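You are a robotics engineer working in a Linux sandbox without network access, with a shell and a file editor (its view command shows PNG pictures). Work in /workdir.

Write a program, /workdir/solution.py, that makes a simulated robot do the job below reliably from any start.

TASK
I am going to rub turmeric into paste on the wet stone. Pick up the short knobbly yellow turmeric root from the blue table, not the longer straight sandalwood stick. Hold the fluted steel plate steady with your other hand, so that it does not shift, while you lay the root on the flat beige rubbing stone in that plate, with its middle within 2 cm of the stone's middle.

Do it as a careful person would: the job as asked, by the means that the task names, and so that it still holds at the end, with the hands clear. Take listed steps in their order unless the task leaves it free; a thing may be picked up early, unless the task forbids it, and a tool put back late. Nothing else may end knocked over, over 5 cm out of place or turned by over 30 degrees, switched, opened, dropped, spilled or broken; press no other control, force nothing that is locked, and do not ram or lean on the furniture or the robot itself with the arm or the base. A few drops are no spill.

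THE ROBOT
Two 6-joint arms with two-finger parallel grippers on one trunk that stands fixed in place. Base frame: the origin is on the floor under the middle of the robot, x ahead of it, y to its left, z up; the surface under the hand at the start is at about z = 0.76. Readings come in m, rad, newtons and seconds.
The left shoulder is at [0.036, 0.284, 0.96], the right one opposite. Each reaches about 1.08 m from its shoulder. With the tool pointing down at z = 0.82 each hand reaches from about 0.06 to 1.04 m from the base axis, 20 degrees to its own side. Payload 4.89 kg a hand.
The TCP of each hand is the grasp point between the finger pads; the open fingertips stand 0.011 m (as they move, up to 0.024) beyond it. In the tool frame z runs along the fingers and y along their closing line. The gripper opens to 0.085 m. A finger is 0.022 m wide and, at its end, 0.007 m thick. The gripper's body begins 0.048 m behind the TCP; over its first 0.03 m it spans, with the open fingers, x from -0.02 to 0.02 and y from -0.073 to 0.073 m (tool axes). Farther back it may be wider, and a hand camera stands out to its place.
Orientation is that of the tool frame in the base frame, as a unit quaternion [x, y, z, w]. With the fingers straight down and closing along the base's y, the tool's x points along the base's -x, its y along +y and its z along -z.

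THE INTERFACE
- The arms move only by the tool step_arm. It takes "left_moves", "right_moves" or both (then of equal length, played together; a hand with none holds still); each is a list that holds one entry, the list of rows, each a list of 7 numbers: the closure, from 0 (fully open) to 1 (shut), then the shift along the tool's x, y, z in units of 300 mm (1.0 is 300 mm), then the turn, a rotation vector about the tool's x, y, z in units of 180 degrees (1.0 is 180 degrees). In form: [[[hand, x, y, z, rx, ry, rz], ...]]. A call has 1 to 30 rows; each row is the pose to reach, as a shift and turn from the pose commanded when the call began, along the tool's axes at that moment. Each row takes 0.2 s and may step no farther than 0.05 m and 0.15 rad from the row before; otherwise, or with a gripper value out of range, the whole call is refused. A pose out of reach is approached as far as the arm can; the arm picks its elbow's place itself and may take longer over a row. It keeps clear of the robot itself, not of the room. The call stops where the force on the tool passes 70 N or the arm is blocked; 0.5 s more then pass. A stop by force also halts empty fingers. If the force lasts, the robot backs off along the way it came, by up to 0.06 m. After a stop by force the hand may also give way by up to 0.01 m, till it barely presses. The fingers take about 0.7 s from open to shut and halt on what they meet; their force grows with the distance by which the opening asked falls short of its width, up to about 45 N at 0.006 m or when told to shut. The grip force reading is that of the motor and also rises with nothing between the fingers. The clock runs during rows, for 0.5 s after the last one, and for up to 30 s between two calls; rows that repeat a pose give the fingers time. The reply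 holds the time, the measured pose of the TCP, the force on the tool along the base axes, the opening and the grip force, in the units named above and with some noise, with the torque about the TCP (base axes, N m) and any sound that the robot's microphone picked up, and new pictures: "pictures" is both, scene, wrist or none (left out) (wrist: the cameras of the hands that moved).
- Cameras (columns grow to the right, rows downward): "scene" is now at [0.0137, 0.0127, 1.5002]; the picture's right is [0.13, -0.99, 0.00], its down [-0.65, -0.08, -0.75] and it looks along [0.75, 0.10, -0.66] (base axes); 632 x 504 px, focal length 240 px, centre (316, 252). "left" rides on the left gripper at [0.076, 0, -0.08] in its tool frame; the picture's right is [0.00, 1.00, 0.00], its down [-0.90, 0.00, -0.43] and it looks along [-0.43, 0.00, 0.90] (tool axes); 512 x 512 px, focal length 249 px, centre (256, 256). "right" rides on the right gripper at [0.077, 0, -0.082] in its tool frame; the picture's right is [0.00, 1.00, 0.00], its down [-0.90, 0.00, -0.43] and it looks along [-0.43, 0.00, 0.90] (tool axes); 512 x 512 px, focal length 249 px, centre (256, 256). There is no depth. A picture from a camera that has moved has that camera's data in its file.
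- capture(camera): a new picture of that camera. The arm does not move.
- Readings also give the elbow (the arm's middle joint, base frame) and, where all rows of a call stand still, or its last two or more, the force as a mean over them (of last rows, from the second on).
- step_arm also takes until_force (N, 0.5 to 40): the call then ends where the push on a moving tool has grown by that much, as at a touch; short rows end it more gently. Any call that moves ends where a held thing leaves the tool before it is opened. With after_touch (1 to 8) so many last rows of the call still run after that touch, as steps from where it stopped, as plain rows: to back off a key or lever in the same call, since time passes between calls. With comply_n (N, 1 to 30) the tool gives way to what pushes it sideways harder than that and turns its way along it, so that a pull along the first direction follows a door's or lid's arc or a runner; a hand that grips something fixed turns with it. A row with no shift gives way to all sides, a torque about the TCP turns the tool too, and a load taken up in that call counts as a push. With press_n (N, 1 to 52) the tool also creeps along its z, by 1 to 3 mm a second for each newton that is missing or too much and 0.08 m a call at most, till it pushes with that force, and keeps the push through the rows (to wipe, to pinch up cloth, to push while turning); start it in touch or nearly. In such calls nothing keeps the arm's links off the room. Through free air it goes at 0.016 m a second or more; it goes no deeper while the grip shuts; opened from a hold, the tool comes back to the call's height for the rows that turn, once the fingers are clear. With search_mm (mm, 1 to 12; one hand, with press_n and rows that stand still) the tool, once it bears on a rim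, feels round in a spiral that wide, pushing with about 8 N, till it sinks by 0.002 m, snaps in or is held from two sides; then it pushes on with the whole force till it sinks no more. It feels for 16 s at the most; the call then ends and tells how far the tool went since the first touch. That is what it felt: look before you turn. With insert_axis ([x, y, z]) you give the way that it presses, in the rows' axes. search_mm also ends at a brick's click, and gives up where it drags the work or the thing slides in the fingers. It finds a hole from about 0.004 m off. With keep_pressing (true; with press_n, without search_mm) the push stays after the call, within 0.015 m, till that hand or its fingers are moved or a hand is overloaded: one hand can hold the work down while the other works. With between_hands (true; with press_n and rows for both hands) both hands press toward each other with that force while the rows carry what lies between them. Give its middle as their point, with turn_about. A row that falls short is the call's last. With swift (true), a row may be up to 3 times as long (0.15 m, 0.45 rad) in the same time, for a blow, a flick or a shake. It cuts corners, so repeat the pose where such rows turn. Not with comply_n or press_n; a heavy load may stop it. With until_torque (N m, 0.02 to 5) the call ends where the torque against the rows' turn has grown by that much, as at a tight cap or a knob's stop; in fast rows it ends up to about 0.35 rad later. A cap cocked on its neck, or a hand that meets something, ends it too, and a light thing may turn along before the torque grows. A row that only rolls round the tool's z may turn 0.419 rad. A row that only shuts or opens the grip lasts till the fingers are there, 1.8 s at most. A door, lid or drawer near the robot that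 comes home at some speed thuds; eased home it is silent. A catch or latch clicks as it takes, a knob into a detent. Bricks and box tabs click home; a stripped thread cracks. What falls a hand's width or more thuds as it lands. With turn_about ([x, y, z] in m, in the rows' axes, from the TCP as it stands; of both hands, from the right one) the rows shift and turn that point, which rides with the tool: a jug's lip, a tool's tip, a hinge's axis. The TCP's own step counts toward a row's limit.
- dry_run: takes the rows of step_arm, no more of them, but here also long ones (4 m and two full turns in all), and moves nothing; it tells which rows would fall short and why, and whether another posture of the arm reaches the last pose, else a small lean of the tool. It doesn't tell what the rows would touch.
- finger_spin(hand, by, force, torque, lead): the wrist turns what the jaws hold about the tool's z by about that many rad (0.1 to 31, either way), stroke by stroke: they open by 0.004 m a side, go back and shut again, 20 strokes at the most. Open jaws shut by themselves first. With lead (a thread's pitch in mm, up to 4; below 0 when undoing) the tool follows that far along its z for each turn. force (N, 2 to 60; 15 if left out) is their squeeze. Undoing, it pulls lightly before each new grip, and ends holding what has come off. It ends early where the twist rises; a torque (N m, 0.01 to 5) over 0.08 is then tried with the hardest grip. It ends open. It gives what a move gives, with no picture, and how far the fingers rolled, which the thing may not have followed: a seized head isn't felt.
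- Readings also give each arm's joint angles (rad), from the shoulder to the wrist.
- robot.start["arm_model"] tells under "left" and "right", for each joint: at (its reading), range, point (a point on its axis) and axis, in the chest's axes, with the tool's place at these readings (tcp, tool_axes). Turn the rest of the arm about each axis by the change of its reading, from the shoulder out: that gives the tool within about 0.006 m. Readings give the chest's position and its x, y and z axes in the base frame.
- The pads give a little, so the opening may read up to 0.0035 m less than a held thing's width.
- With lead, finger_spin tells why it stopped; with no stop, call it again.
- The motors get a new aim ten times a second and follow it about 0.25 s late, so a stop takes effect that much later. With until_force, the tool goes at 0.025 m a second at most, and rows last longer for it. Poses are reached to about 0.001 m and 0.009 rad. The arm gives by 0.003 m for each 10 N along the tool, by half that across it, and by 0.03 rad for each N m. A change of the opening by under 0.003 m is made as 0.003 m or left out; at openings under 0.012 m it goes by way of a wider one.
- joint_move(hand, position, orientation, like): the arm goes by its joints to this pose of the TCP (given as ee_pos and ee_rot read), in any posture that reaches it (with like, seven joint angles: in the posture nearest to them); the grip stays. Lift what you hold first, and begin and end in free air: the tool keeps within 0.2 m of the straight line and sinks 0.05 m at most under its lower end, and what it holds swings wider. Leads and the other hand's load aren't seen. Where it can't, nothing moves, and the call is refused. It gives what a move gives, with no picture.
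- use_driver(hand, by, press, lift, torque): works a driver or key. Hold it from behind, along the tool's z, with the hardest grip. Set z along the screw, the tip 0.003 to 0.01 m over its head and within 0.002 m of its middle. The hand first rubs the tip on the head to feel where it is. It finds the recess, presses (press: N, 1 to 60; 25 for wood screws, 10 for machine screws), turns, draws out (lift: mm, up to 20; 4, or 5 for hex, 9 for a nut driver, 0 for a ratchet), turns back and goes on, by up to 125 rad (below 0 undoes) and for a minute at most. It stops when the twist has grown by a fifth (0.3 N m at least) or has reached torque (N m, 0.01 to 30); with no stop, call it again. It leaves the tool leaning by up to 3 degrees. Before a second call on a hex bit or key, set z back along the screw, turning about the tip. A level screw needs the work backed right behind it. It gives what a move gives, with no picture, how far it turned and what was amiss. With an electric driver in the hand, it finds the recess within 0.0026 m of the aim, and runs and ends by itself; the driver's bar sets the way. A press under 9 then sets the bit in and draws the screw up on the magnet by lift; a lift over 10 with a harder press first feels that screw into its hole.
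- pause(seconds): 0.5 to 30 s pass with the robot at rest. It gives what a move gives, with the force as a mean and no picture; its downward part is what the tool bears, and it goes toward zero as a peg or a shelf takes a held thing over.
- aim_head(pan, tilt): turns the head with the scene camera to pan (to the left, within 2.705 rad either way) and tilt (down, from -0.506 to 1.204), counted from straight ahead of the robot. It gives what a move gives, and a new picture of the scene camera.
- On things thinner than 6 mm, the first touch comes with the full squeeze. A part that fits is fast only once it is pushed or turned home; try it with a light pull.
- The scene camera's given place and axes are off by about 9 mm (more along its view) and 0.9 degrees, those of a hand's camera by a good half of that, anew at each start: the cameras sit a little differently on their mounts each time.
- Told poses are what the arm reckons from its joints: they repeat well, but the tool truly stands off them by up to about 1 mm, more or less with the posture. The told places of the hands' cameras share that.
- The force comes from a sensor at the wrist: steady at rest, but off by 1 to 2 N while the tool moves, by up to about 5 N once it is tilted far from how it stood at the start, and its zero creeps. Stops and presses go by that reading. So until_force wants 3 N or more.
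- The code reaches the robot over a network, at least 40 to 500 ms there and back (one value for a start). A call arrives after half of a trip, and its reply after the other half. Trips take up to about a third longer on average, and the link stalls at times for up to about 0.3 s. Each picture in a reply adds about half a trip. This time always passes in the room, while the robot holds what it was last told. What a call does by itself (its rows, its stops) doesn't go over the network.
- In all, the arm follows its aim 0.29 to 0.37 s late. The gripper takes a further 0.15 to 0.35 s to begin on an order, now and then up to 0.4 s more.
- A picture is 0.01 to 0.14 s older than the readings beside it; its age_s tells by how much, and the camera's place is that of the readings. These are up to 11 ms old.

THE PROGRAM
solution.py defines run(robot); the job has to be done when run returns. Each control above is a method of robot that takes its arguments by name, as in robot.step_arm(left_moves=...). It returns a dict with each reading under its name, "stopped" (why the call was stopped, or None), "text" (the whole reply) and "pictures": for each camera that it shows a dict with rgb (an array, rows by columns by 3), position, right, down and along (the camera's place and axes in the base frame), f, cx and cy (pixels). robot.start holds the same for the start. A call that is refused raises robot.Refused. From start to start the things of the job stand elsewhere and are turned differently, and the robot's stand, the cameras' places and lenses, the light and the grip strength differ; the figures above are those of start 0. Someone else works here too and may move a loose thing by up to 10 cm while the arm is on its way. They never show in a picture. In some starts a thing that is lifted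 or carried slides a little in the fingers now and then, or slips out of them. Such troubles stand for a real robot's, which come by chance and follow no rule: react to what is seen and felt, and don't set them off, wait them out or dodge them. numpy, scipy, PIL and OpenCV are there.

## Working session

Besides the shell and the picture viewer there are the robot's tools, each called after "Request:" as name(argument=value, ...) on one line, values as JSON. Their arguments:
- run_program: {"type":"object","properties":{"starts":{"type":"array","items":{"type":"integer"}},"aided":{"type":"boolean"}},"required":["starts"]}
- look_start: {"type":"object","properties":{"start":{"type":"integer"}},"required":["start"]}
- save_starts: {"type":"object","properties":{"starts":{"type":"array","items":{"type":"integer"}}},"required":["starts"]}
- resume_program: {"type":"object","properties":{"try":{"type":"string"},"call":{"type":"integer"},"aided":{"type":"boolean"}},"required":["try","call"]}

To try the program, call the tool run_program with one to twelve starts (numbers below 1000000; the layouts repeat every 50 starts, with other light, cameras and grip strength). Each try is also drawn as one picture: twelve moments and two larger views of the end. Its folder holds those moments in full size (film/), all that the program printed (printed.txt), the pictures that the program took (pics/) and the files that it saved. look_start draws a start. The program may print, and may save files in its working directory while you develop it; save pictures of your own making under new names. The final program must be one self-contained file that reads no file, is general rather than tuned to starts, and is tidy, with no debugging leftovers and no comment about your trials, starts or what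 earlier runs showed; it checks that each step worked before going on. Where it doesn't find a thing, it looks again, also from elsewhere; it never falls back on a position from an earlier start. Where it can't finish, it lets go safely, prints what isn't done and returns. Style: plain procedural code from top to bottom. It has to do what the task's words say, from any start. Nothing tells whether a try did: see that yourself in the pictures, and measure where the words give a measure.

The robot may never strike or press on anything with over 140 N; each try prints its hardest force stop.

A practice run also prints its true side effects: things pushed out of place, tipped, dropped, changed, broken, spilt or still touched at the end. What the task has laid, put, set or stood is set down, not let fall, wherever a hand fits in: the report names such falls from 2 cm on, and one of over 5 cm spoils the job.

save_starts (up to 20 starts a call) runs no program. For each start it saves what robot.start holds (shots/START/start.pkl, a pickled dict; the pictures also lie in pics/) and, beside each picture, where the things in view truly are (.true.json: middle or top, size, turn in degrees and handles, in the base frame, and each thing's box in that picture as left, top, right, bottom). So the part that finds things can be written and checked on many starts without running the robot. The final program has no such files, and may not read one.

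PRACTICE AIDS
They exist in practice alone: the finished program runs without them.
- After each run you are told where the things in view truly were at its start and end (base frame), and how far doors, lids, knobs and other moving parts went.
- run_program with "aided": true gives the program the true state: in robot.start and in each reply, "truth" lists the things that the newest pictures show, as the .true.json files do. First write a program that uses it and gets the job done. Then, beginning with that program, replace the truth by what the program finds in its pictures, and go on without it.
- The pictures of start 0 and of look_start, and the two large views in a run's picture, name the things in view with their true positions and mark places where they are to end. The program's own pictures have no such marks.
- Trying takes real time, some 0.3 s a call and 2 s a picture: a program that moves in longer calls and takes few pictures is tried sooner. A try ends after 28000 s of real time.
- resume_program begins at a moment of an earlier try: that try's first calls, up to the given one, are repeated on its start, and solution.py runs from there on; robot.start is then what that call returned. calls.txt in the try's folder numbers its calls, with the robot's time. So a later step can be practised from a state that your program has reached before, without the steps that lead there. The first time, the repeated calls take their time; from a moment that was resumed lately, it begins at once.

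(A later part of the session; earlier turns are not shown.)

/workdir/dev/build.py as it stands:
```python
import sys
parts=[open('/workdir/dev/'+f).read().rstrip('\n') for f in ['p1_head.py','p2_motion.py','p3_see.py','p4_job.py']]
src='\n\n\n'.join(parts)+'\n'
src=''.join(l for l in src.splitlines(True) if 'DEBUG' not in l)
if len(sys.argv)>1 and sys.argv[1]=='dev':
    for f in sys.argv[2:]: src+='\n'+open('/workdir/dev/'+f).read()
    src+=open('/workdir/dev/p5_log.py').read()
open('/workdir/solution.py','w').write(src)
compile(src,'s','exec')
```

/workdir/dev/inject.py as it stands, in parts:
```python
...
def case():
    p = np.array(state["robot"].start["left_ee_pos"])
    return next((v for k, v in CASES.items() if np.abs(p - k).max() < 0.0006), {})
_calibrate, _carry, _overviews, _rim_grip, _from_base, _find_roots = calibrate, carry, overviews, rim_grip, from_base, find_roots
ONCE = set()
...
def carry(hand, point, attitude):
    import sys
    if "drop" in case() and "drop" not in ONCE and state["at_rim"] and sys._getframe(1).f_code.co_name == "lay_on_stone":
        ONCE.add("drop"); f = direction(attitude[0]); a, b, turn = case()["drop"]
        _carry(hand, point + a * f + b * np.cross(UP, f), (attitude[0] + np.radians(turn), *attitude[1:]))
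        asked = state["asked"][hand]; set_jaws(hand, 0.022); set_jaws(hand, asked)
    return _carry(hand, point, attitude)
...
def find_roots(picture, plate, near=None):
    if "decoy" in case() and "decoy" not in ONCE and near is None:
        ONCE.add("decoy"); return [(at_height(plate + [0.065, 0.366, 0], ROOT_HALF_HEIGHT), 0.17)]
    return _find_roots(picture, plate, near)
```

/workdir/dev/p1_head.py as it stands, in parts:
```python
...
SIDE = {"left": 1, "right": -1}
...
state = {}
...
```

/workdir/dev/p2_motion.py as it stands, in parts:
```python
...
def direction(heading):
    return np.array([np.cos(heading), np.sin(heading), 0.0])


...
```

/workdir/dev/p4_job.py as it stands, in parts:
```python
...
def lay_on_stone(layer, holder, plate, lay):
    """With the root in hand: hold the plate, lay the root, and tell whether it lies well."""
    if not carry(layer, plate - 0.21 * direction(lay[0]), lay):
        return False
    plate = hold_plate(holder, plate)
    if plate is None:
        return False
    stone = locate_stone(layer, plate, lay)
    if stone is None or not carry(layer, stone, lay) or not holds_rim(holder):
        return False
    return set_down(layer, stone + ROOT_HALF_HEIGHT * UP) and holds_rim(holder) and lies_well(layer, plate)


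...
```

Request:
run_program(starts=[211,212,214,262,203,204,205,206,207,208], aided=true)

```text
start 211: the program ran to its end; ended at 78 s after 43 calls; force stops 0; side effects: none; picture: runs/017_start211/film.png
truly, at the start (base frame, m): turmeric root middle [0.739, 0.318, 0.767], turned -90.0 degrees; fluted steel plate middle [0.975, -0.101, 0.771], turned -90.0 degrees; rubbing stone top [0.968, -0.109, 0.775], turned -90.0 degrees; small steel bowl middle [0.945, -0.355, 0.775], turned -90.0 degrees; face-pack spatula middle [0.945, -0.436, 0.764], turned 7.0 degrees; right table drawer middle [0.777, -0.415, 0.645], slid to 0.0 (shut 0.0, open 0.3); teaspoon middle [0.955, -0.485, 0.767], turned -4.0 degrees; rubbing stone middle [0.975, -0.108, 0.769], turned -90.0 degrees; almond middle [0.9, 0.261, 0.764], turned 30.0 degrees; almond middle [0.895, 0.114, 0.764], turned -50.0 degrees; lid middle [1.0, -0.57, 0.8], turned -90.0 degrees
truly, at the end (base frame, m): fluted steel plate middle [0.974, -0.101, 0.771], turned -90.0 degrees; rubbing stone top [0.967, -0.109, 0.775], turned -90.0 degrees; right table drawer middle [0.777, -0.415, 0.645], slid to 0.0 (shut 0.0, open 0.3)
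truly, parts that move: right table drawer slides from 0 (shut) to 300 (open) mm: 0 at the start, 0 to 0 on the way, 0 at the end; left table drawer slides from 0 (shut) to 300 (open) mm: 0 at the start, 0 to 0 on the way, 0 at the end; dial turns from 0 (shut) to 355 (open) degrees: 0 at the start, 0 to 0 on the way, 0 at the end
The root lies 2 mm from the stone's middle.
Done: the turmeric root lies on the stone.
calls 43 time 77.8

start 212: the program ran to its end; ended at 77 s after 43 calls; force stops 0; side effects: none; picture: runs/017_start212/film.png
truly, at the start (base frame, m): turmeric root middle [0.702, -0.104, 0.767], turned -90.0 degrees; fluted steel plate middle [0.975, -0.101, 0.771], turned -90.0 degrees; rubbing stone top [0.968, -0.109, 0.775], turned -90.0 degrees; almond middle [0.895, 0.114, 0.764], turned -50.0 degrees; almond middle [0.9, 0.261, 0.764], turned 30.0 degrees; almond middle [0.93, 0.178, 0.768], turned 105.0 degrees; wide steel bowl middle [0.945, 0.175, 0.776], turned -90.0 degrees; almond middle [0.945, 0.161, 0.768], turned -70.0 degrees; almond middle [0.948, 0.191, 0.768], turned 80.0 degrees; left table drawer middle [0.777, 0.215, 0.645], slid to 0.0 (shut 0.0, open 0.3); almond middle [0.965, 0.174, 0.768], turned -85.0 degrees; nutmeg middle [0.97, 0.32, 0.769], turned -70.0 degrees
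truly, at the end (base frame, m): turmeric root middle [0.973, -0.107, 0.782], turned -148.0 degrees; fluted steel plate middle [0.976, -0.102, 0.771], turned -90.0 degrees; rubbing stone top [0.968, -0.109, 0.775], turned -90.0 degrees; right table drawer middle [0.777, -0.415, 0.645], slid to 0.0 (shut 0.0, open 0.3)
truly, parts that move: left table drawer slides from 0 (shut) to 300 (open) mm: 0 at the start, 0 to 0 on the way, 0 at the end; right table drawer slides from 0 (shut) to 300 (open) mm: 0 at the start, 0 to 0 on the way, 0 at the end; dial turns from 0 (shut) to 355 (open) degrees: 0 at the start, 0 to 0 on the way, 0 at the end
The root lies 2 mm from the stone's middle.
Done: the turmeric root lies on the stone.
calls 43 time 76.5

start 214: the program ran to its end; ended at 85 s after 43 calls; force stops 0; side effects: none; picture: runs/017_start214/film.png
truly, at the start (base frame, m): turmeric root middle [0.759, 0.22, 0.767], turned -90.0 degrees; fluted steel plate middle [0.975, -0.101, 0.771], turned -90.0 degrees; rubbing stone top [0.968, -0.109, 0.775], turned -90.0 degrees; almond middle [0.9, 0.261, 0.764], turned 30.0 degrees; right table drawer middle [0.777, -0.415, 0.645], slid to 0.0 (shut 0.0, open 0.3); almond middle [0.895, 0.114, 0.764], turned -50.0 degrees; small steel bowl middle [0.945, -0.355, 0.775], turned -90.0 degrees; almond middle [0.93, 0.178, 0.768], turned 105.0 degrees; wide steel bowl middle [0.945, 0.175, 0.776], turned -90.0 degrees; almond middle [0.948, 0.191, 0.768], turned 80.0 degrees; almond middle [0.945, 0.161, 0.768], turned -70.0 degrees; face-pack spatula middle [0.945, -0.436, 0.764], turned 7.0 degrees; almond middle [0.965, 0.174, 0.768], turned -85.0 degrees; left table drawer middle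 [0.777, 0.215, 0.645], slid to 0.0 (shut 0.0, open 0.3); nutmeg middle [0.97, 0.32, 0.769], turned -70.0 degrees
truly, at the end (base frame, m): turmeric root middle [0.973, -0.107, 0.782], turned -149.0 degrees; fluted steel plate middle [0.975, -0.102, 0.771], turned -90.0 degrees; rubbing stone top [0.967, -0.109, 0.775], turned -90.0 degrees; right table drawer middle [0.777, -0.415, 0.645], slid to 0.0 (shut 0.0, open 0.3)
truly, parts that move: right table drawer slides from 0 (shut) to 300 (open) mm: 0 at the start, 0 to 0 on the way, 0 at the end; left table drawer slides from 0 (shut) to 300 (open) mm: 0 at the start, 0 to 0 on the way, 0 at the end; dial turns from 0 (shut) to 355 (open) degrees: 0 at the start, 0 to 0 on the way, 0 at the end
The root lies 0 mm from the stone's middle.
Done: the turmeric root lies on the stone.
calls 43 time 85.0

start 262: the program ran to its end; ended at 87 s after 44 calls; force stops 0; side effects: none; picture: runs/017_start262/film.png
truly, at the start (base frame, m): turmeric root middle [0.702, -0.104, 0.767], turned -90.0 degrees; fluted steel plate middle [0.975, -0.101, 0.771], turned -90.0 degrees; rubbing stone top [0.968, -0.109, 0.775], turned -90.0 degrees; almond middle [0.895, 0.114, 0.764], turned -50.0 degrees; left table drawer middle [0.777, 0.215, 0.645], slid to 0.0 (shut 0.0, open 0.3); almond middle [0.9, 0.261, 0.764], turned 30.0 degrees; right table drawer middle [0.777, -0.415, 0.645], slid to 0.0 (shut 0.0, open 0.3); small steel bowl middle [0.945, -0.355, 0.775], turned -90.0 degrees
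truly, at the end (base frame, m): turmeric root middle [0.973, -0.107, 0.782], turned -148.0 degrees; fluted steel plate middle [0.975, -0.1, 0.771], turned -89.0 degrees; rubbing stone top [0.967, -0.108, 0.775], turned -89.0 degrees; right table drawer middle [0.777, -0.415, 0.645], slid to 0.0 (shut 0.0, open 0.3)
truly, parts that move: left table drawer slides from 0 (shut) to 300 (open) mm: 0 at the start, 0 to 0 on the way, 0 at the end; right table drawer slides from 0 (shut) to 300 (open) mm: 0 at the start, 0 to 0 on the way, 0 at the end; dial turns from 0 (shut) to 355 (open) degrees: 0 at the start, 0 to 0 on the way, 0 at the end
The root lies 1 mm from the stone's middle.
Done: the turmeric root lies on the stone.
calls 44 time 86.8

start 203: the program ran to its end; ended at 87 s after 43 calls; force stops 0; side effects: none; picture: runs/017_start203/film.png
truly, at the start (base frame, m): turmeric root middle [0.735, -0.06, 0.767], turned -90.0 degrees; fluted steel plate middle [0.975, -0.101, 0.771], turned -90.0 degrees; rubbing stone top [0.968, -0.109, 0.775], turned -90.0 degrees; small steel bowl middle [0.945, -0.355, 0.775], turned -90.0 degrees; face-pack spatula middle [0.945, -0.436, 0.764], turned 7.0 degrees; teaspoon middle [0.955, -0.485, 0.767], turned -4.0 degrees; right table drawer middle [0.777, -0.415, 0.645], slid to 0.0 (shut 0.0, open 0.3); lid middle [1.0, -0.57, 0.8], turned -90.0 degrees; little glass jar middle [1.0, -0.57, 0.781], turned -90.0 degrees
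truly, at the end (base frame, m): turmeric root middle [0.976, -0.109, 0.782], turned -150.0 degrees; fluted steel plate middle [0.979, -0.103, 0.771], turned -90.0 degrees; rubbing stone top [0.971, -0.111, 0.775], turned -90.0 degrees; right table drawer middle [0.777, -0.415, 0.645], slid to 0.0 (shut 0.0, open 0.3)
truly, parts that move: right table drawer slides from 0 (shut) to 300 (open) mm: 0 at the start, 0 to 0 on the way, 0 at the end; left table drawer slides from 0 (shut) to 300 (open) mm: 0 at the start, 0 to 0 on the way, 0 at the end; dial turns from 0 (shut) to 355 (open) degrees: 0 at the start, 0 to 0 on the way, 0 at the end
The root lies 1 mm from the stone's middle.
Done: the turmeric root lies on the stone.
calls 43 time 86.5

start 204: the program ran to its end; ended at 77 s after 43 calls; force stops 0; side effects: none; picture: runs/017_start204/film.png
truly, at the start (base frame, m): turmeric root middle [0.662, -0.153, 0.767], turned -90.0 degrees; fluted steel plate middle [1.025, -0.151, 0.771], turned -90.0 degrees; rubbing stone top [1.018, -0.159, 0.775], turned -90.0 degrees
truly, at the end (base frame, m): fluted steel plate middle [1.025, -0.151, 0.771], turned -90.0 degrees; rubbing stone top [1.018, -0.159, 0.775], turned -90.0 degrees; right table drawer middle [0.827, -0.465, 0.645], slid to 0.0 (shut 0.0, open 0.3)
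truly, parts that move: left table drawer slides from 0 (shut) to 300 (open) mm: 0 at the start, 0 to 0 on the way, 0 at the end; right table drawer slides from 0 (shut) to 300 (open) mm: 0 at the start, 0 to 0 on the way, 0 at the end; dial turns from 0 (shut) to 355 (open) degrees: 0 at the start, 0 to 0 on the way, 0 at the end
The root lies 0 mm from the stone's middle.
Done: the turmeric root lies on the stone.
calls 43 time 76.8

start 205: the program ran to its end; ended at 149 s after 79 calls; force stops 0; side effects: none; picture: runs/017_start205/film.png
truly, at the start (base frame, m): turmeric root middle [0.659, 0.222, 0.767], turned -90.0 degrees; fluted steel plate middle [1.025, -0.101, 0.771], turned -90.0 degrees; rubbing stone top [1.018, -0.109, 0.775], turned -90.0 degrees; almond middle [0.95, 0.261, 0.764], turned 30.0 degrees; almond middle [0.98, 0.178, 0.768], turned 105.0 degrees; left table drawer middle [0.827, 0.215, 0.645], slid to 0.0 (shut 0.0, open 0.3); wide steel bowl middle [0.995, 0.175, 0.776], turned -90.0 degrees; almond middle [0.998, 0.191, 0.768], turned 80.0 degrees; almond middle [0.995, 0.161, 0.768], turned -70.0 degrees; nutmeg middle [1.02, 0.32, 0.769], turned -70.0 degrees; almond middle [1.015, 0.174, 0.768], turned -85.0 degrees; hand mirror middle [0.99, 0.5, 0.766], turned -82.0 degrees; sandalwood stick middle [1.09, 0.265, 0.768], turned 10.0 degrees; right table drawer middle [0.827, -0.415, 0.645], slid to 0.0 (shut 0.0, open 0.3)
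truly, at the end (base frame, m): turmeric root middle [1.026, -0.108, 0.782], turned -151.0 degrees; fluted steel plate middle [1.027, -0.103, 0.771], turned -90.0 degrees; rubbing stone top [1.02, -0.11, 0.775], turned -90.0 degrees
truly, parts that move: left table drawer slides from 0 (shut) to 300 (open) mm: 0 at the start, 0 to 0 on the way, 0 at the end; right table drawer slides from 0 (shut) to 300 (open) mm: 0 at the start, 0 to 0 on the way, 0 at the end; dial turns from 0 (shut) to 355 (open) degrees: 0 at the start, 0 to 0 on the way, 0 at the end
The root lies 1 mm from the stone's middle.
Done: the turmeric root lies on the stone.
calls 79 time 149.3

start 206: the program ran to its end; ended at 159 s after 76 calls; force stops 0; side effects: none; picture: runs/017_start206/film.png
truly, at the start (base frame, m): turmeric root middle [0.789, 0.268, 0.767], turned -90.0 degrees; fluted steel plate middle [0.975, -0.151, 0.771], turned -90.0 degrees; rubbing stone top [0.968, -0.159, 0.775], turned -90.0 degrees; almond middle [0.9, 0.211, 0.764], turned 30.0 degrees; almond middle [0.93, 0.128, 0.768], turned 105.0 degrees; left table drawer middle [0.777, 0.165, 0.645], slid to 0.0 (shut 0.0, open 0.3); almond middle [0.895, 0.064, 0.764], turned -50.0 degrees; nutmeg middle [0.97, 0.27, 0.769], turned -70.0 degrees; almond middle [0.948, 0.141, 0.768], turned 80.0 degrees; wide steel bowl middle [0.945, 0.125, 0.776], turned -90.0 degrees; almond middle [0.945, 0.111, 0.768], turned -70.0 degrees; hand mirror middle [0.94, 0.45, 0.766], turned -82.0 degrees; small steel bowl middle [0.945, -0.405, 0.775], turned -90.0 degrees; almond middle [0.965, 0.124, 0.768], turned -85.0 degrees; right table drawer middle [0.777, -0.465, 0.645], slid to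 0.0 (shut 0.0, open 0.3)
truly, at the end (base frame, m): fluted steel plate middle [0.976, -0.147, 0.771], turned -88.0 degrees; rubbing stone top [0.968, -0.156, 0.775], turned -88.0 degrees; right table drawer middle [0.777, -0.465, 0.645], slid to 0.0 (shut 0.0, open 0.3)
truly, parts that move: left table drawer slides from 0 (shut) to 300 (open) mm: 0 at the start, 0 to 0 on the way, 0 at the end; right table drawer slides from 0 (shut) to 300 (open) mm: 0 at the start, 0 to 0 on the way, 0 at the end; dial turns from 0 (shut) to 355 (open) degrees: 0 at the start, 0 to 0 on the way, 0 at the end
The root lies 0 mm from the stone's middle.
Done: the turmeric root lies on the stone.
calls 76 time 158.4

start 207: the program ran to its end; ended at 46 s after 21 calls; force stops 0; side effects: none; picture: runs/017_start207/film.png
truly, at the start (base frame, m): turmeric root middle [0.728, -0.025, 0.767], turned -90.0 degrees; fluted steel plate middle [1.025, -0.051, 0.771], turned -90.0 degrees; rubbing stone top [1.018, -0.059, 0.775], turned -90.0 degrees; almond middle [0.945, 0.164, 0.764], turned -50.0 degrees; almond middle [0.95, 0.311, 0.764], turned 30.0 degrees; almond middle [0.98, 0.228, 0.768], turned 105.0 degrees; wide steel bowl middle [0.995, 0.225, 0.776], turned -90.0 degrees; almond middle [0.995, 0.211, 0.768], turned -70.0 degrees; almond middle [0.998, 0.241, 0.768], turned 80.0 degrees; left table drawer middle [0.827, 0.265, 0.645], slid to 0.0 (shut 0.0, open 0.3); almond middle [1.015, 0.224, 0.768], turned -85.0 degrees
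truly, at the end (base frame, m): turmeric root middle [0.728, -0.025, 0.767], turned -90.0 degrees; fluted steel plate middle [1.025, -0.051, 0.771], turned -90.0 degrees; rubbing stone top [1.018, -0.059, 0.775], turned -90.0 degrees
truly, parts that move: left table drawer slides from 0 (shut) to 300 (open) mm: 0 at the start, 0 to 0 on the way, 0 at the end; right table drawer slides from 0 (shut) to 300 (open) mm: 0 at the start, 0 to 0 on the way, 0 at the end
Not done: the root is not laid on the stone; the plate cannot be found
calls 21 time 46.1

start 208: the program ran to its end; ended at 155 s after 79 calls; force stops 0; side effects: none; picture: runs/017_start208/film.png
truly, at the start (base frame, m): turmeric root middle [0.672, 0.263, 0.767], turned -90.0 degrees; fluted steel plate middle [0.925, -0.101, 0.771], turned -90.0 degrees; rubbing stone top [0.918, -0.109, 0.775], turned -90.0 degrees; almond middle [0.85, 0.261, 0.764], turned 30.0 degrees; left table drawer middle [0.727, 0.215, 0.645], slid to 0.0 (shut 0.0, open 0.3); almond middle [0.845, 0.114, 0.764], turned -50.0 degrees; almond middle [0.88, 0.178, 0.768], turned 105.0 degrees; wide steel bowl middle [0.895, 0.175, 0.776], turned -90.0 degrees; almond middle [0.898, 0.191, 0.768], turned 80.0 degrees; almond middle [0.895, 0.161, 0.768], turned -70.0 degrees
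truly, at the end (base frame, m): turmeric root middle [0.923, -0.107, 0.781], turned -149.0 degrees; fluted steel plate middle [0.924, -0.102, 0.771], turned -91.0 degrees; rubbing stone top [0.916, -0.109, 0.775], turned -91.0 degrees; right table drawer middle [0.727, -0.415, 0.645], slid to 0.0 (shut 0.0, open 0.3); hand mirror middle [0.89, 0.5, 0.766], turned -82.0 degrees; face-pack spatula middle [0.895, -0.436, 0.764], turned 7.0 degrees; lid middle [0.95, -0.57, 0.8], turned -90.0 degrees; teaspoon middle [0.905, -0.485, 0.767], turned -4.0 degrees; small steel bowl middle [0.895, -0.355, 0.775], turned -90.0 degrees
truly, parts that move: left table drawer slides from 0 (shut) to 300 (open) mm: 0 at the start, 0 to 0 on the way, 0 at the end; right table drawer slides from 0 (shut) to 300 (open) mm: 0 at the start, 0 to 0 on the way, 0 at the end; dial turns from 0 (shut) to 355 (open) degrees: 0 at the start, 0 to 0 on the way, 0 at the end
The root lies 1 mm from the stone's middle.
Done: the turmeric root lies on the stone.
calls 79 time 154.3
```

View /workdir/runs/017_start206/film.png

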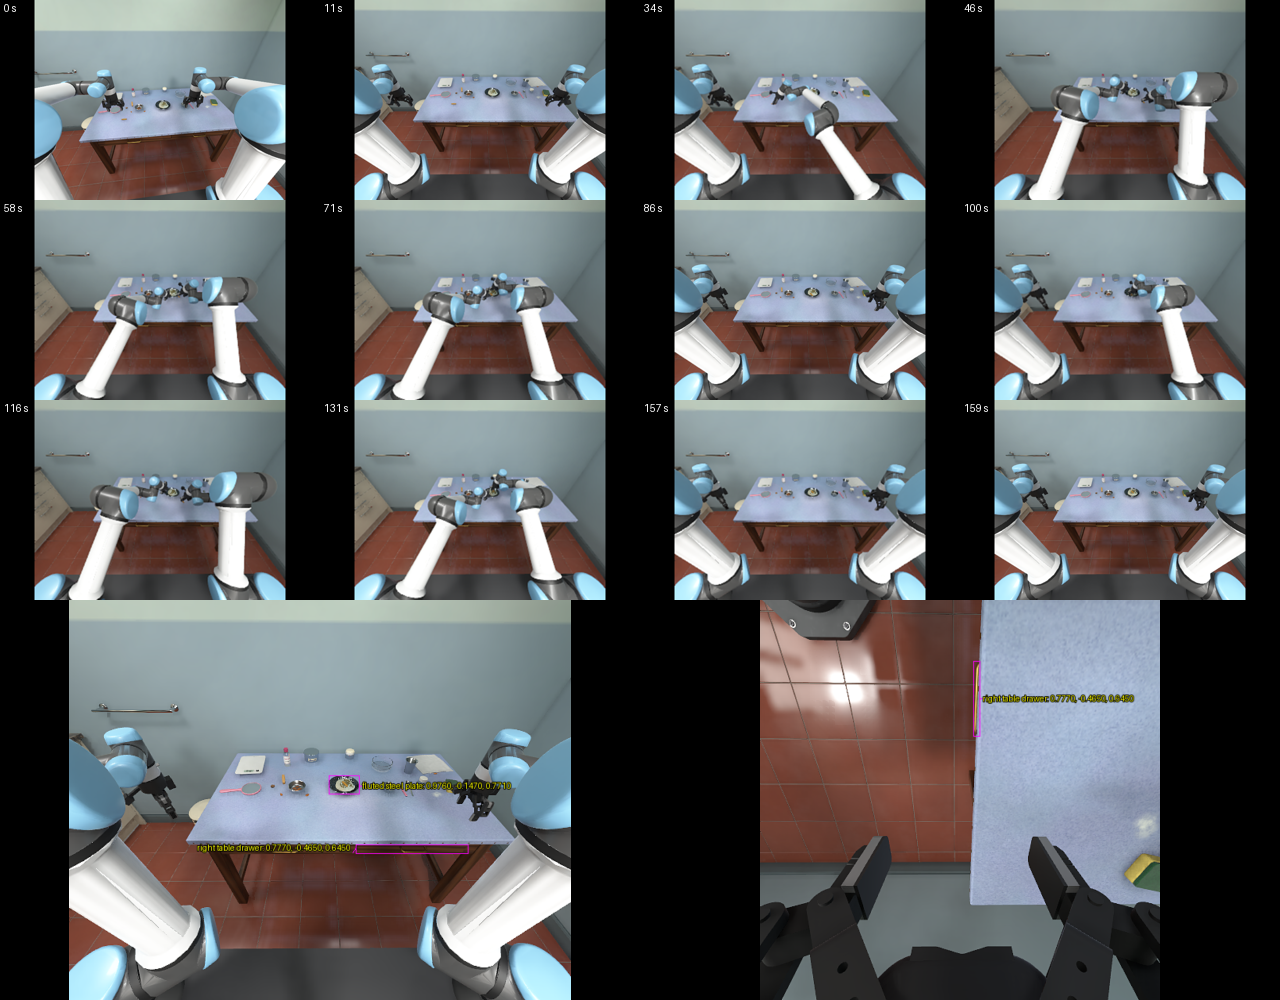

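```bash
cd /workdir && for s in 211 204 206; do echo == $s; grep -E "look .* (laid|survey)" runs/017_start$s/log.txt | tail -3; done; cat runs/017_start206/log.txt | cut -c1-200 | sed -n 30,110p
```

```text
== 211
7   look scene survey ('turmer', [0.739, 0.318, 0.767], -90.0, 0) ('fluted', [0.975, -0.101, 0.771], -90.0, 0)
37   look right laid ('turmer', [0.974, -0.106, 0.782], -148.0, 0) ('fluted', [0.974, -0.101, 0.771], -91.0, 0)
43   look scene survey ('turmer', [0.974, -0.106, 0.782], -148.0, 0) ('fluted', [0.974, -0.101, 0.771], -90.0, 0)
== 204
7   look scene survey ('turmer', [0.662, -0.153, 0.767], -90.0, 0) ('fluted', [1.025, -0.151, 0.771], -90.0, 0)
37   look right laid ('turmer', [1.023, -0.156, 0.782], -156.0, 0) ('fluted', [1.025, -0.151, 0.771], -90.0, 0)
43   look scene survey ('turmer', [1.023, -0.156, 0.782], -156.0, 0) ('fluted', [1.025, -0.151, 0.771], -90.0, 0)
== 206
41   look scene survey ('turmer', [0.928, -0.138, 0.782], -151.0, 67) ('fluted', [0.977, -0.147, 0.771], -88.0, 0)
70   look right laid ('turmer', [0.974, -0.154, 0.782], -151.0, 67) ('fluted', [0.976, -0.147, 0.771], -88.0, 0)
76   look scene survey ('turmer', [0.974, -0.154, 0.782], -151.0, 67) ('fluted', [0.976, -0.147, 0.771], -88.0, 0)
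       find_rim -> [ 0.9735 -0.1515  0.781 ]
23 48.5 left hold_plate<w<lay_on_stone [0.8702, -0.0887, 0.8122] F [0.4, 2.7, 2.1] w 0.0197 0.2 
24   look left plate_near ('turmer', [0.786, -0.241, 0.803], -152.0, 1) ('fluted', [0.975, -0.151, 0.771], -90.0, 0)
       find_rim -> [ 0.973  -0.1499  0.781 ]
25 52.4 left hold_plate<w<lay_on_stone [0.8889, -0.1001, 0.7917] F [0.7, 2.5, 2.2] w 0.0197 0.0 
26 54.6 left set_jaws<hold_plate<w [0.8885, -0.1001, 0.7921] F [1.1, 2.6, 2.0] w 0.0103 0.1 
27 56.7 left set_jaws<hold_plate<w [0.8886, -0.1001, 0.7931] F [1.8, 2.7, 4.7] w 0.0065 38.6 
       hold_plate -> [ 0.9735 -0.1515  0.781 ]
28 58.4 right carry<carry<locate_stone [0.8665, -0.2093, 0.8257] F [1.7, 0.5, 1.1] w 0.0137 9.4 
29   look right stone ('turmer', [0.873, -0.206, 0.805], -152.0, 1) ('fluted', [0.974, -0.151, 0.771], -90.0, 0)
       find_stone -> [ 0.9712 -0.1561  0.775 ]
30 61.0 right carry<carry<lay_on_stone [0.927, -0.1167, 0.827] F [-29.4, -43.8, 2.7] w 0.0132 7.1 
31 63.1 right set_jaws<carry<lay_on_stone [0.9294, -0.1185, 0.8267] F [-23.1, -45.5, 1.1] w 0.0199 0.1 
32 65.2 right set_jaws<carry<lay_on_stone [0.9289, -0.1167, 0.8278] F [-23.6, -42.1, 4.3] w 0.0091 0.0 
33 66.7 right carry<carry<lay_on_stone [0.9669, -0.1463, 0.8258] F [2.3, 1.0, 0.6] w 0.0108 0.0 
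       lay_on_stone -> False
34 69.2 left set_jaws<release_plate<clear_hands [0.8892, -0.0995, 0.7937] F [0.8, 2.5, 2.2] w 0.0199 0.0 
35 71.2 left release_plate<clear_hands [0.8643, -0.0852, 0.8195] F [0.4, 2.4, 1.7] w 0.0199 0.1 
36 72.7 left park<clear_hands [0.8644, -0.0852, 0.88] F [0.6, 2.5, 2.2] w 0.0199 0.1 
37 77.2 left park<clear_hands [0.5529, 0.5515, 0.9775] F [0.3, -1.3, 0.5] w 0.0847 0.1 
38 79.3 right set_jaws<clear_hands<<module> [0.9672, -0.1467, 0.825] F [2.4, -1.0, 1.2] w 0.0401 0.1 
39 80.9 right park<clear_hands [0.967, -0.1472, 0.8806] F [1.7, -0.2, 0.6] w 0.0401 0.1 
40 85.2 right park<clear_hands [0.5486, -0.5482, 0.9788] F [0.6, 0.0, 0.2] w 0.0852 0.1 
41   look scene survey ('turmer', [0.928, -0.138, 0.782], -151.0, 67) ('fluted', [0.977, -0.147, 0.771], -88.0, 0)
       find_roots -> [(([ 0.9262, -0.126 ,  0.7815]), -2.778819904541821)]
       survey -> (([ 0.97 , -0.135,  0.781]), (([ 0.9262, -0.126 ,  0.7815]), -2.778819904541821))
42 92.0 right hover_over_root<pick_up<w [0.9225, -0.126, 0.8948] F [1.0, 0.5, 1.2] w 0.0852 0.0 
43   look right root0.09 ('turmer', [0.928, -0.138, 0.782], -151.0, 67) ('fluted', [0.977, -0.147, 0.771], -88.0, 0)
       find_roots -> [(([ 0.9267, -0.1374,  0.7815]), -2.652882272054513)]
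44 94.4 right hover_over_root<pick_up<w [0.9245, -0.1387, 0.8338] F [1.9, 0.7, 0.9] w 0.0401 0.1 
45   look right root0.03 ('turmer', [0.928, -0.138, 0.782], -151.0, 67) ('fluted', [0.977, -0.147, 0.771], -88.0, 0)
       find_roots -> [(([ 0.9271, -0.1376,  0.7815]), -2.6556850659362543)]
46 96.9 right pick_up<w [0.9246, -0.1386, 0.8083] F [1.7, -0.8, 0.7] w 0.0401 0.1 
47 99.5 right feel_down<pick_up<w [0.9245, -0.1384, 0.8] F [1.6, 0.8, 2.1] w 0.0401 0.0 stopped in row 9 (right hand): the force on the tool changed by as much as was asked; the commanded pose now l
48 101.6 right rise<pick_up<w [0.9243, -0.1379, 0.8031] F [1.9, -0.4, 0.6] w 0.0401 0.1 
49 103.9 right set_jaws<grip_root<pick_up [0.9242, -0.1379, 0.803] F [1.8, 0.0, 0.7] w 0.0173 0.1 
50 105.6 right set_jaws<grip_root<pick_up [0.9242, -0.1379, 0.8031] F [1.8, -0.3, 1.0] w 0.0139 0.0 
51 107.3 right set_jaws<grip_root<pick_up [0.9242, -0.1379, 0.8031] F [1.9, 0.0, 1.2] w 0.0132 8.1 
52 108.6 right rise<pick_up<w [0.9247, -0.1376, 0.8252] F [1.5, -0.2, 0.5] w 0.0132 8.4 
       pick_up -> (0.5035104547806941, 0.4363323129985824, 3.141592653589793)
53 111.1 right carry<carry<lay_on_stone [0.7837, -0.2376, 0.8263] F [1.6, 0.5, 0.7] w 0.0132 8.0 
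54 116.5 left hold_plate<w<lay_on_stone [0.8553, -0.0635, 0.9066] F [0.7, 2.5, 1.5] w 0.0197 0.1 
55   look left plate_far ('turmer', [0.787, -0.237, 0.805], -152.0, 67) ('fluted', [0.977, -0.147, 0.771], -88.0, 0)
       find_rim -> [ 0.9752 -0.1474  0.781 ]
56 118.8 left hold_plate<w<lay_on_stone [0.8726, -0.0844, 0.813] F [0.1, 2.7, 2.5] w 0.0197 0.0 
57   look left plate_near ('turmer', [0.787, -0.237, 0.805], -152.0, 67) ('fluted', [0.977, -0.147, 0.771], -88.0, 0)
       find_rim -> [ 0.9739 -0.145   0.781 ]
58 122.7 left hold_plate<w<lay_on_stone [0.8907, -0.096, 0.7914] F [0.0, 3.0, 1.9] w 0.0197 0.0 
59 124.8 left set_jaws<hold_plate<w [0.8907, -0.096, 0.7915] F [0.1, 2.9, 1.9] w 0.0103 0.1 
60 126.9 left set_jaws<hold_plate<w [0.8908, -0.096, 0.7926] F [1.9, 1.8, 5.0] w 0.006 38.4 
       hold_plate -> [ 0.9752 -0.1474  0.781 ]
61 128.7 right carry<carry<locate_stone [0.8726, -0.2036, 0.8261] F [1.9, -0.3, 0.1] w 0.0132 8.1 
62   look right stone ('turmer', [0.875, -0.203, 0.805], -152.0, 67) ('fluted', [0.976, -0.147, 0.771], -88.0, 0)
       find_stone -> [ 0.9723 -0.1532  0.775 ]
63 131.0 right carry<carry<lay_on_stone [0.9696, -0.154, 0.8271] F [1.5, 0.2, 0.1] w 0.0132 7.9 
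64   look right held ('turmer', [0.973, -0.154, 0.806], -151.0, 67) ('fluted', [0.976, -0.147, 0.771], -88.0, 0)
       find_held_root -> [ 0.972  -0.1532  0.8052]
65 133.2 right set_down<lay_on_stone<w [0.97, -0.1539, 0.8099] F [2.0, 0.9, 1.6] w 0.0132 8.6 
66 135.8 right feel_down<set_down<lay_on_stone [0.97, -0.154, 0.8029] F [2.0, 0.7, 1.6] w 0.0132 7.9 stopped in row 10 (right hand): the force on the tool changed by as much as was asked; the commande
67 138.2 right set_jaws<set_down<lay_on_stone [0.971, -0.1539, 0.803] F [1.7, 0.6, 1.1] w 0.0403 0.1 
68 139.7 right rise<set_down<lay_on_stone [0.9706, -0.1539, 0.8426] F [1.6, 0.4, 1.1] w 0.0403 0.1 
69 142.1 right lies_well<lay_on_stone<w [0.918, -0.1833, 0.883] F [1.4, 0.4, 1.2] w 0.0852 0.1 
70   look right laid ('turmer', [0.974, -0.154, 0.782], -151.0, 67) ('fluted', [0.976, -0.147, 0.771], -88.0, 0)
       find_roots -> [(([ 0.973 , -0.1531,  0.7815]), -2.65193055644355)]
       find_stone -> [ 0.9728 -0.1529  0.775 ]
       lay_on_stone -> True
71 144.6 left set_jaws<release_plate<clear_hands [0.8905, -0.0959, 0.7927] F [0.7, 2.5, 2.1] w 0.0199 0.0 
72 146.7 left release_plate<clear_hands [0.866, -0.0809, 0.8194] F [1.0, 2.1, 1.0] w 0.0199 0.2 
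73 148.3 left park<clear_hands [0.8656, -0.081, 0.88] F [0.7, 3.1, 1.3] w 0.0199 0.0 
74 152.8 left park<clear_hands [0.5499, 0.5493, 0.9825] F [-0.3, -0.4, 0.4] w 0.0852 0.0 
75 157.1 right park<clear_hands [0.5509, -0.5503, 0.9808] F [0.5, 0.1, 0.4] w 0.0852 0.1 
76   look scene survey ('turmer', [0.974, -0.154, 0.782], -151.0, 67) ('fluted', [0.976, -0.147, 0.771], -88.0, 0)
       find_roots -> [(([ 0.9723, -0.143 ,  0.7815]), -2.7858384529365297)]
       survey -> (([ 0.97 , -0.135,  0.781]), (([ 0.9723, -0.143 ,  0.7815]), -2.7858384529365297))
```

```bash
cd /workdir && python - <<'E'
p='dev/p4_job.py'; s=open(p).read()
old="""    if not carry(layer, plate - 0.21 * direction(lay[0]), lay):
        return False
"""
new="""    aside = plate - 0.25 * direction(lay[0] - 0.3 * SIDE[layer])
    if not carry(layer, aside, lay):
        return False
"""
assert old in s; open(p,'w').write(s.replace(old,new))
p='dev/mkinject.py'; s=open(p).read()
old="""    return _find_roots(picture, plate, near)
''' % K)"""
new="""    found = _find_roots(picture, plate, near)
    state["looks"] = state.get("looks", 0) + 1
    if "stale" in case() and state["looks"] <= case()["stale"][0]:
        state.setdefault("ghost", [(m + [*case()["stale"][1:], 0], a) for m, a in found[:1]])
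        if state["looks"] == 2: state["ghost"] = [(m + [*case()["stale"][1:], 0], a) for m, a in found[:1]] or state["ghost"]
        return state["ghost"]
    return found
_survey = survey
def survey(doubtful):
    plate, root = _survey(doubtful)
    if "plate" in case() and "plate" not in ONCE:
        ONCE.add("plate"); plate = plate + [*case()["plate"], 0]
    return plate, root
''' % K)"""
assert old in s; open(p,'w').write(s.replace(old,new))
E
python dev/mkinject.py "{250:{'plate':(0,0.1)},251:{'plate':(0.1,0)},252:{'plate':(-0.1,0)},253:{'plate':(0,-0.1)},254:{'plate':(0.07,0.07)},255:{'stale':(1,0.0,0.1)},256:{'stale':(1,0.1,0.0)},257:{'stale':(2,0.0,-0.1)},258:{'stale':(2,0.07,0.07)},259:{'stale':(3,0.0,0.06)}}" && python dev/build.py dev inject.py
```

```text
(no output)
```

Request:
run_program(starts=[250,251,252,253,254,255,256,257,258,259], aided=true)

```text
start 250: the program ran to its end; ended at 185 s after 82 calls; force stops 0; side effects: none; picture: runs/018_start250/film.png
truly, at the start (base frame, m): turmeric root middle [0.662, 0.267, 0.767], turned -90.0 degrees; fluted steel plate middle [0.975, -0.101, 0.771], turned -90.0 degrees; rubbing stone top [0.968, -0.109, 0.775], turned -90.0 degrees; almond middle [0.9, 0.261, 0.764], turned 30.0 degrees
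truly, at the end (base frame, m): fluted steel plate middle [0.975, -0.102, 0.771], turned -91.0 degrees; rubbing stone top [0.967, -0.11, 0.775], turned -90.0 degrees; right table drawer middle [0.777, -0.415, 0.645], slid to 0.0 (shut 0.0, open 0.3)
truly, parts that move: left table drawer slides from 0 (shut) to 300 (open) mm: 0 at the start, 0 to 0 on the way, 0 at the end; right table drawer slides from 0 (shut) to 300 (open) mm: 0 at the start, 0 to 0 on the way, 0 at the end; dial turns from 0 (shut) to 355 (open) degrees: 0 at the start, 0 to 0 on the way, 0 at the end
The root lies 0 mm from the stone's middle.
Done: the turmeric root lies on the stone.
calls 82 time 185.0

start 251: the program ran to its end; ended at 86 s after 44 calls; force stops 0; side effects: none; picture: runs/018_start251/film.png
truly, at the start (base frame, m): turmeric root middle [0.806, 0.112, 0.767], turned -90.0 degrees; fluted steel plate middle [0.975, -0.151, 0.771], turned -90.0 degrees; rubbing stone top [0.968, -0.159, 0.775], turned -90.0 degrees; small steel bowl middle [0.945, -0.405, 0.775], turned -90.0 degrees; right table drawer middle [0.777, -0.465, 0.645], slid to 0.0 (shut 0.0, open 0.3); face-pack spatula middle [0.945, -0.486, 0.764], turned 7.0 degrees
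truly, at the end (base frame, m): turmeric root middle [0.972, -0.155, 0.782], turned -153.0 degrees; fluted steel plate middle [0.976, -0.151, 0.771], turned -90.0 degrees; rubbing stone top [0.968, -0.159, 0.775], turned -90.0 degrees; right table drawer middle [0.777, -0.465, 0.645], slid to 0.0 (shut 0.0, open 0.3)
truly, parts that move: right table drawer slides from 0 (shut) to 300 (open) mm: 0 at the start, 0 to 0 on the way, 0 at the end; left table drawer slides from 0 (shut) to 300 (open) mm: 0 at the start, 0 to 0 on the way, 0 at the end; dial turns from 0 (shut) to 355 (open) degrees: 0 at the start, 0 to 0 on the way, 0 at the end
The root lies 2 mm from the stone's middle.
Done: the turmeric root lies on the stone.
calls 44 time 85.4

start 252: the program ran to its end; ended at 77 s after 43 calls; force stops 0; side effects: none; picture: runs/018_start252/film.png
truly, at the start (base frame, m): turmeric root middle [0.678, 0.022, 0.767], turned -90.0 degrees; fluted steel plate middle [0.925, -0.101, 0.771], turned -90.0 degrees; rubbing stone top [0.918, -0.109, 0.775], turned -90.0 degrees; small steel bowl middle [0.895, -0.355, 0.775], turned -90.0 degrees; face-pack spatula middle [0.895, -0.436, 0.764], turned 7.0 degrees; almond middle [0.845, 0.114, 0.764], turned -50.0 degrees; almond middle [0.85, 0.261, 0.764], turned 30.0 degrees; almond middle [0.88, 0.178, 0.768], turned 105.0 degrees; right table drawer middle [0.727, -0.415, 0.645], slid to 0.0 (shut 0.0, open 0.3); wide steel bowl middle [0.895, 0.175, 0.776], turned -90.0 degrees; almond middle [0.895, 0.161, 0.768], turned -70.0 degrees; teaspoon middle [0.905, -0.485, 0.767], turned -4.0 degrees; almond middle [0.898, 0.191, 0.768], turned 80.0 degrees; left table drawer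 middle [0.727, 0.215, 0.645], slid to 0.0 (shut 0.0, open 0.3); almond middle [0.915, 0.174, 0.768], turned -85.0 degrees; lid middle [0.95, -0.57, 0.8], turned -90.0 degrees
truly, at the end (base frame, m): turmeric root middle [0.925, -0.106, 0.782], turned -145.0 degrees; fluted steel plate middle [0.927, -0.1, 0.771], turned -89.0 degrees; rubbing stone top [0.92, -0.108, 0.775], turned -89.0 degrees; right table drawer middle [0.727, -0.415, 0.645], slid to 0.0 (shut 0.0, open 0.3); hand mirror middle [0.89, 0.5, 0.766], turned -82.0 degrees; face-pack spatula middle [0.895, -0.436, 0.764], turned 7.0 degrees; lid middle [0.95, -0.57, 0.8], turned -90.0 degrees; teaspoon middle [0.905, -0.485, 0.767], turned -4.0 degrees; small steel bowl middle [0.895, -0.355, 0.775], turned -90.0 degrees; sponge middle [0.91, -0.73, 0.776]
truly, parts that move: right table drawer slides from 0 (shut) to 300 (open) mm: 0 at the start, 0 to 0 on the way, 0 at the end; left table drawer slides from 0 (shut) to 300 (open) mm: 0 at the start, 0 to 0 on the way, 0 at the end; dial turns from 0 (shut) to 355 (open) degrees: 0 at the start, 0 to 0 on the way, 0 at the end
The root lies 1 mm from the stone's middle.
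Done: the turmeric root lies on the stone.
calls 43 time 76.5

start 253: the program ran to its end; ended at 89 s after 43 calls; force stops 0; side effects: none; picture: runs/018_start253/film.png
truly, at the start (base frame, m): turmeric root middle [0.735, -0.06, 0.767], turned -90.0 degrees; fluted steel plate middle [0.975, -0.101, 0.771], turned -90.0 degrees; rubbing stone top [0.968, -0.109, 0.775], turned -90.0 degrees; small steel bowl middle [0.945, -0.355, 0.775], turned -90.0 degrees; face-pack spatula middle [0.945, -0.436, 0.764], turned 7.0 degrees; right table drawer middle [0.777, -0.415, 0.645], slid to 0.0 (shut 0.0, open 0.3); almond middle [0.895, 0.114, 0.764], turned -50.0 degrees; left table drawer middle [0.777, 0.215, 0.645], slid to 0.0 (shut 0.0, open 0.3); almond middle [0.9, 0.261, 0.764], turned 30.0 degrees; teaspoon middle [0.955, -0.485, 0.767], turned -4.0 degrees
truly, at the end (base frame, m): fluted steel plate middle [0.975, -0.101, 0.771], turned -90.0 degrees; rubbing stone top [0.967, -0.109, 0.775], turned -90.0 degrees; right table drawer middle [0.777, -0.415, 0.645], slid to 0.0 (shut 0.0, open 0.3)
truly, parts that move: right table drawer slides from 0 (shut) to 300 (open) mm: 0 at the start, 0 to 0 on the way, 0 at the end; left table drawer slides from 0 (shut) to 300 (open) mm: 0 at the start, 0 to 0 on the way, 0 at the end; dial turns from 0 (shut) to 355 (open) degrees: 0 at the start, 0 to 0 on the way, 0 at the end
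The root lies 1 mm from the stone's middle.
Done: the turmeric root lies on the stone.
calls 43 time 88.7

start 254: the program ran to its end; ended at 76 s after 43 calls; force stops 0; side effects: none; picture: runs/018_start254/film.png
truly, at the start (base frame, m): turmeric root middle [0.662, -0.153, 0.767], turned -90.0 degrees; fluted steel plate middle [1.025, -0.151, 0.771], turned -90.0 degrees; rubbing stone top [1.018, -0.159, 0.775], turned -90.0 degrees
truly, at the end (base frame, m): turmeric root middle [1.022, -0.157, 0.782], turned -150.0 degrees; fluted steel plate middle [1.025, -0.151, 0.771], turned -90.0 degrees; rubbing stone top [1.017, -0.158, 0.775], turned -90.0 degrees; right table drawer middle [0.827, -0.465, 0.645], slid to 0.0 (shut 0.0, open 0.3)
truly, parts that move: left table drawer slides from 0 (shut) to 300 (open) mm: 0 at the start, 0 to 0 on the way, 0 at the end; right table drawer slides from 0 (shut) to 300 (open) mm: 0 at the start, 0 to 0 on the way, 0 at the end; dial turns from 0 (shut) to 355 (open) degrees: 0 at the start, 0 to 0 on the way, 0 at the end
The root lies 1 mm from the stone's middle.
Done: the turmeric root lies on the stone.
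calls 43 time 75.7

start 255: the program ran to its end; ended at 99 s after 50 calls; force stops 0; side effects: none; picture: runs/018_start255/film.png
truly, at the start (base frame, m): turmeric root middle [0.659, 0.222, 0.767], turned -90.0 degrees; fluted steel plate middle [1.025, -0.101, 0.771], turned -90.0 degrees; rubbing stone top [1.018, -0.109, 0.775], turned -90.0 degrees; almond middle [0.95, 0.261, 0.764], turned 30.0 degrees; left table drawer middle [0.827, 0.215, 0.645], slid to 0.0 (shut 0.0, open 0.3)
truly, at the end (base frame, m): turmeric root middle [1.022, -0.106, 0.782], turned -150.0 degrees; fluted steel plate middle [1.023, -0.102, 0.771], turned -91.0 degrees; rubbing stone top [1.015, -0.109, 0.775], turned -91.0 degrees
truly, parts that move: left table drawer slides from 0 (shut) to 300 (open) mm: 0 at the start, 0 to 0 on the way, 0 at the end; right table drawer slides from 0 (shut) to 300 (open) mm: 0 at the start, 0 to 0 on the way, 0 at the end; dial turns from 0 (shut) to 355 (open) degrees: 0 at the start, 0 to 0 on the way, 0 at the end
The root lies 1 mm from the stone's middle.
Done: the turmeric root lies on the stone.
calls 50 time 98.8

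start 256: the program ran to its end; ended at 157 s after 69 calls; force stops 0; side effects: none; picture: runs/018_start256/film.png
truly, at the start (base frame, m): turmeric root middle [0.789, 0.268, 0.767], turned -90.0 degrees; fluted steel plate middle [0.975, -0.151, 0.771], turned -90.0 degrees; rubbing stone top [0.968, -0.159, 0.775], turned -90.0 degrees; almond middle [0.9, 0.211, 0.764], turned 30.0 degrees; left table drawer middle [0.777, 0.165, 0.645], slid to 0.0 (shut 0.0, open 0.3); almond middle [0.895, 0.064, 0.764], turned -50.0 degrees; small steel bowl middle [0.945, -0.405, 0.775], turned -90.0 degrees; almond middle [0.948, 0.141, 0.768], turned 80.0 degrees; wide steel bowl middle [0.945, 0.125, 0.776], turned -90.0 degrees; nutmeg middle [0.97, 0.27, 0.769], turned -70.0 degrees; right table drawer middle [0.777, -0.465, 0.645], slid to 0.0 (shut 0.0, open 0.3); almond middle [0.945, 0.111, 0.768], turned -70.0 degrees; almond middle [0.965, 0.124, 0.768], turned -85.0 degrees; hand mirror middle [0.94, 0.45, 0.766], turned -82.0 degrees; face-pack spatula middle [0.945, -0.486, 0.764], turned 7.0 degrees; rubbing stone middle [0.975, -0.158, 0.769], turned -90.0 degrees
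truly, at the end (base frame, m): fluted steel plate middle [0.974, -0.151, 0.771], turned -90.0 degrees; rubbing stone top [0.967, -0.159, 0.775], turned -90.0 degrees; right table drawer middle [0.777, -0.465, 0.645], slid to 0.0 (shut 0.0, open 0.3)
truly, parts that move: left table drawer slides from 0 (shut) to 300 (open) mm: 0 at the start, 0 to 0 on the way, 0 at the end; right table drawer slides from 0 (shut) to 300 (open) mm: 0 at the start, 0 to 0 on the way, 0 at the end; dial turns from 0 (shut) to 355 (open) degrees: 0 at the start, 0 to 0 on the way, 0 at the end
The root lies 1 mm from the stone's middle.
Done: the turmeric root lies on the stone.
calls 69 time 156.2

start 257: the program ran to its end; ended at 81 s after 49 calls; force stops 0; side effects: none; picture: runs/018_start257/film.png
truly, at the start (base frame, m): turmeric root middle [0.728, -0.025, 0.767], turned -90.0 degrees; fluted steel plate middle [1.025, -0.051, 0.771], turned -90.0 degrees; rubbing stone top [1.018, -0.059, 0.775], turned -90.0 degrees; small steel bowl middle [0.995, -0.305, 0.775], turned -90.0 degrees; right table drawer middle [0.827, -0.365, 0.645], slid to 0.0 (shut 0.0, open 0.3); face-pack spatula middle [0.995, -0.386, 0.764], turned 7.0 degrees
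truly, at the end (base frame, m): fluted steel plate middle [1.024, -0.051, 0.771], turned -90.0 degrees; rubbing stone top [1.016, -0.059, 0.775], turned -90.0 degrees
truly, parts that move: right table drawer slides from 0 (shut) to 300 (open) mm: 0 at the start, 0 to 0 on the way, 0 at the end; left table drawer slides from 0 (shut) to 300 (open) mm: 0 at the start, 0 to 0 on the way, 0 at the end; dial turns from 0 (shut) to 355 (open) degrees: 0 at the start, 0 to 0 on the way, 0 at the end
The root lies 1 mm from the stone's middle.
Done: the turmeric root lies on the stone.
calls 49 time 81.1

start 258: the program ran to its end; ended at 84 s after 51 calls; force stops 0; side effects: none; picture: runs/018_start258/film.png
truly, at the start (base frame, m): turmeric root middle [0.672, 0.263, 0.767], turned -90.0 degrees; fluted steel plate middle [0.925, -0.101, 0.771], turned -90.0 degrees; rubbing stone top [0.918, -0.109, 0.775], turned -90.0 degrees; small steel bowl middle [0.895, -0.355, 0.775], turned -90.0 degrees; rubbing stone middle [0.925, -0.108, 0.769], turned -90.0 degrees; face-pack spatula middle [0.895, -0.436, 0.764], turned 7.0 degrees; right table drawer middle [0.727, -0.415, 0.645], slid to 0.0 (shut 0.0, open 0.3); almond middle [0.85, 0.261, 0.764], turned 30.0 degrees; teaspoon middle [0.905, -0.485, 0.767], turned -4.0 degrees; almond middle [0.845, 0.114, 0.764], turned -50.0 degrees; almond middle [0.88, 0.178, 0.768], turned 105.0 degrees; wide steel bowl middle [0.895, 0.175, 0.776], turned -90.0 degrees; almond middle [0.898, 0.191, 0.768], turned 80.0 degrees; almond middle [0.895, 0.161, 0.768], turned -70.0 degrees; left table drawer middle [0.727, 0.215, 0.645], slid to 0.0 (shut 0.0, open 0.3); almond middle [0.915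, 0.174, 0.768], turned -85.0 degrees
truly, at the end (base frame, m): turmeric root middle [0.923, -0.107, 0.782], turned -148.0 degrees; fluted steel plate middle [0.925, -0.101, 0.771], turned -90.0 degrees; rubbing stone top [0.917, -0.109, 0.775], turned -90.0 degrees; right table drawer middle [0.727, -0.415, 0.645], slid to 0.0 (shut 0.0, open 0.3); hand mirror middle [0.89, 0.5, 0.766], turned -82.0 degrees; face-pack spatula middle [0.895, -0.436, 0.764], turned 7.0 degrees; lid middle [0.95, -0.57, 0.8], turned -90.0 degrees; teaspoon middle [0.905, -0.485, 0.767], turned -4.0 degrees; small steel bowl middle [0.895, -0.355, 0.775], turned -90.0 degrees; sponge middle [0.91, -0.73, 0.776]
truly, parts that move: right table drawer slides from 0 (shut) to 300 (open) mm: 0 at the start, 0 to 0 on the way, 0 at the end; left table drawer slides from 0 (shut) to 300 (open) mm: 0 at the start, 0 to 0 on the way, 0 at the end; dial turns from 0 (shut) to 355 (open) degrees: 0 at the start, 0 to 0 on the way, 0 at the end
The root lies 1 mm from the stone's middle.
Done: the turmeric root lies on the stone.
calls 51 time 83.7

start 259: the program ran to its end; ended at 138 s after 62 calls; force stops 0; side effects: none; picture: runs/018_start259/film.png
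truly, at the start (base frame, m): turmeric root middle [0.745, -0.006, 0.767], turned -90.0 degrees; fluted steel plate middle [0.975, -0.101, 0.771], turned -90.0 degrees; rubbing stone top [0.968, -0.109, 0.775], turned -90.0 degrees; right table drawer middle [0.777, -0.415, 0.645], slid to 0.0 (shut 0.0, open 0.3); almond middle [0.895, 0.114, 0.764], turned -50.0 degrees; left table drawer middle [0.777, 0.215, 0.645], slid to 0.0 (shut 0.0, open 0.3); small steel bowl middle [0.945, -0.355, 0.775], turned -90.0 degrees; almond middle [0.9, 0.261, 0.764], turned 30.0 degrees
truly, at the end (base frame, m): fluted steel plate middle [0.977, -0.102, 0.771], turned -90.0 degrees; rubbing stone top [0.969, -0.109, 0.775], turned -90.0 degrees; right table drawer middle [0.777, -0.415, 0.645], slid to 0.0 (shut 0.0, open 0.3)
truly, parts that move: right table drawer slides from 0 (shut) to 300 (open) mm: 0 at the start, 0 to 0 on the way, 0 at the end; left table drawer slides from 0 (shut) to 300 (open) mm: 0 at the start, 0 to 0 on the way, 0 at the end; dial turns from 0 (shut) to 355 (open) degrees: 0 at the start, 0 to 0 on the way, 0 at the end
The root lies 1 mm from the stone's middle.
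Done: the turmeric root lies on the stone.
calls 62 time 137.6
```

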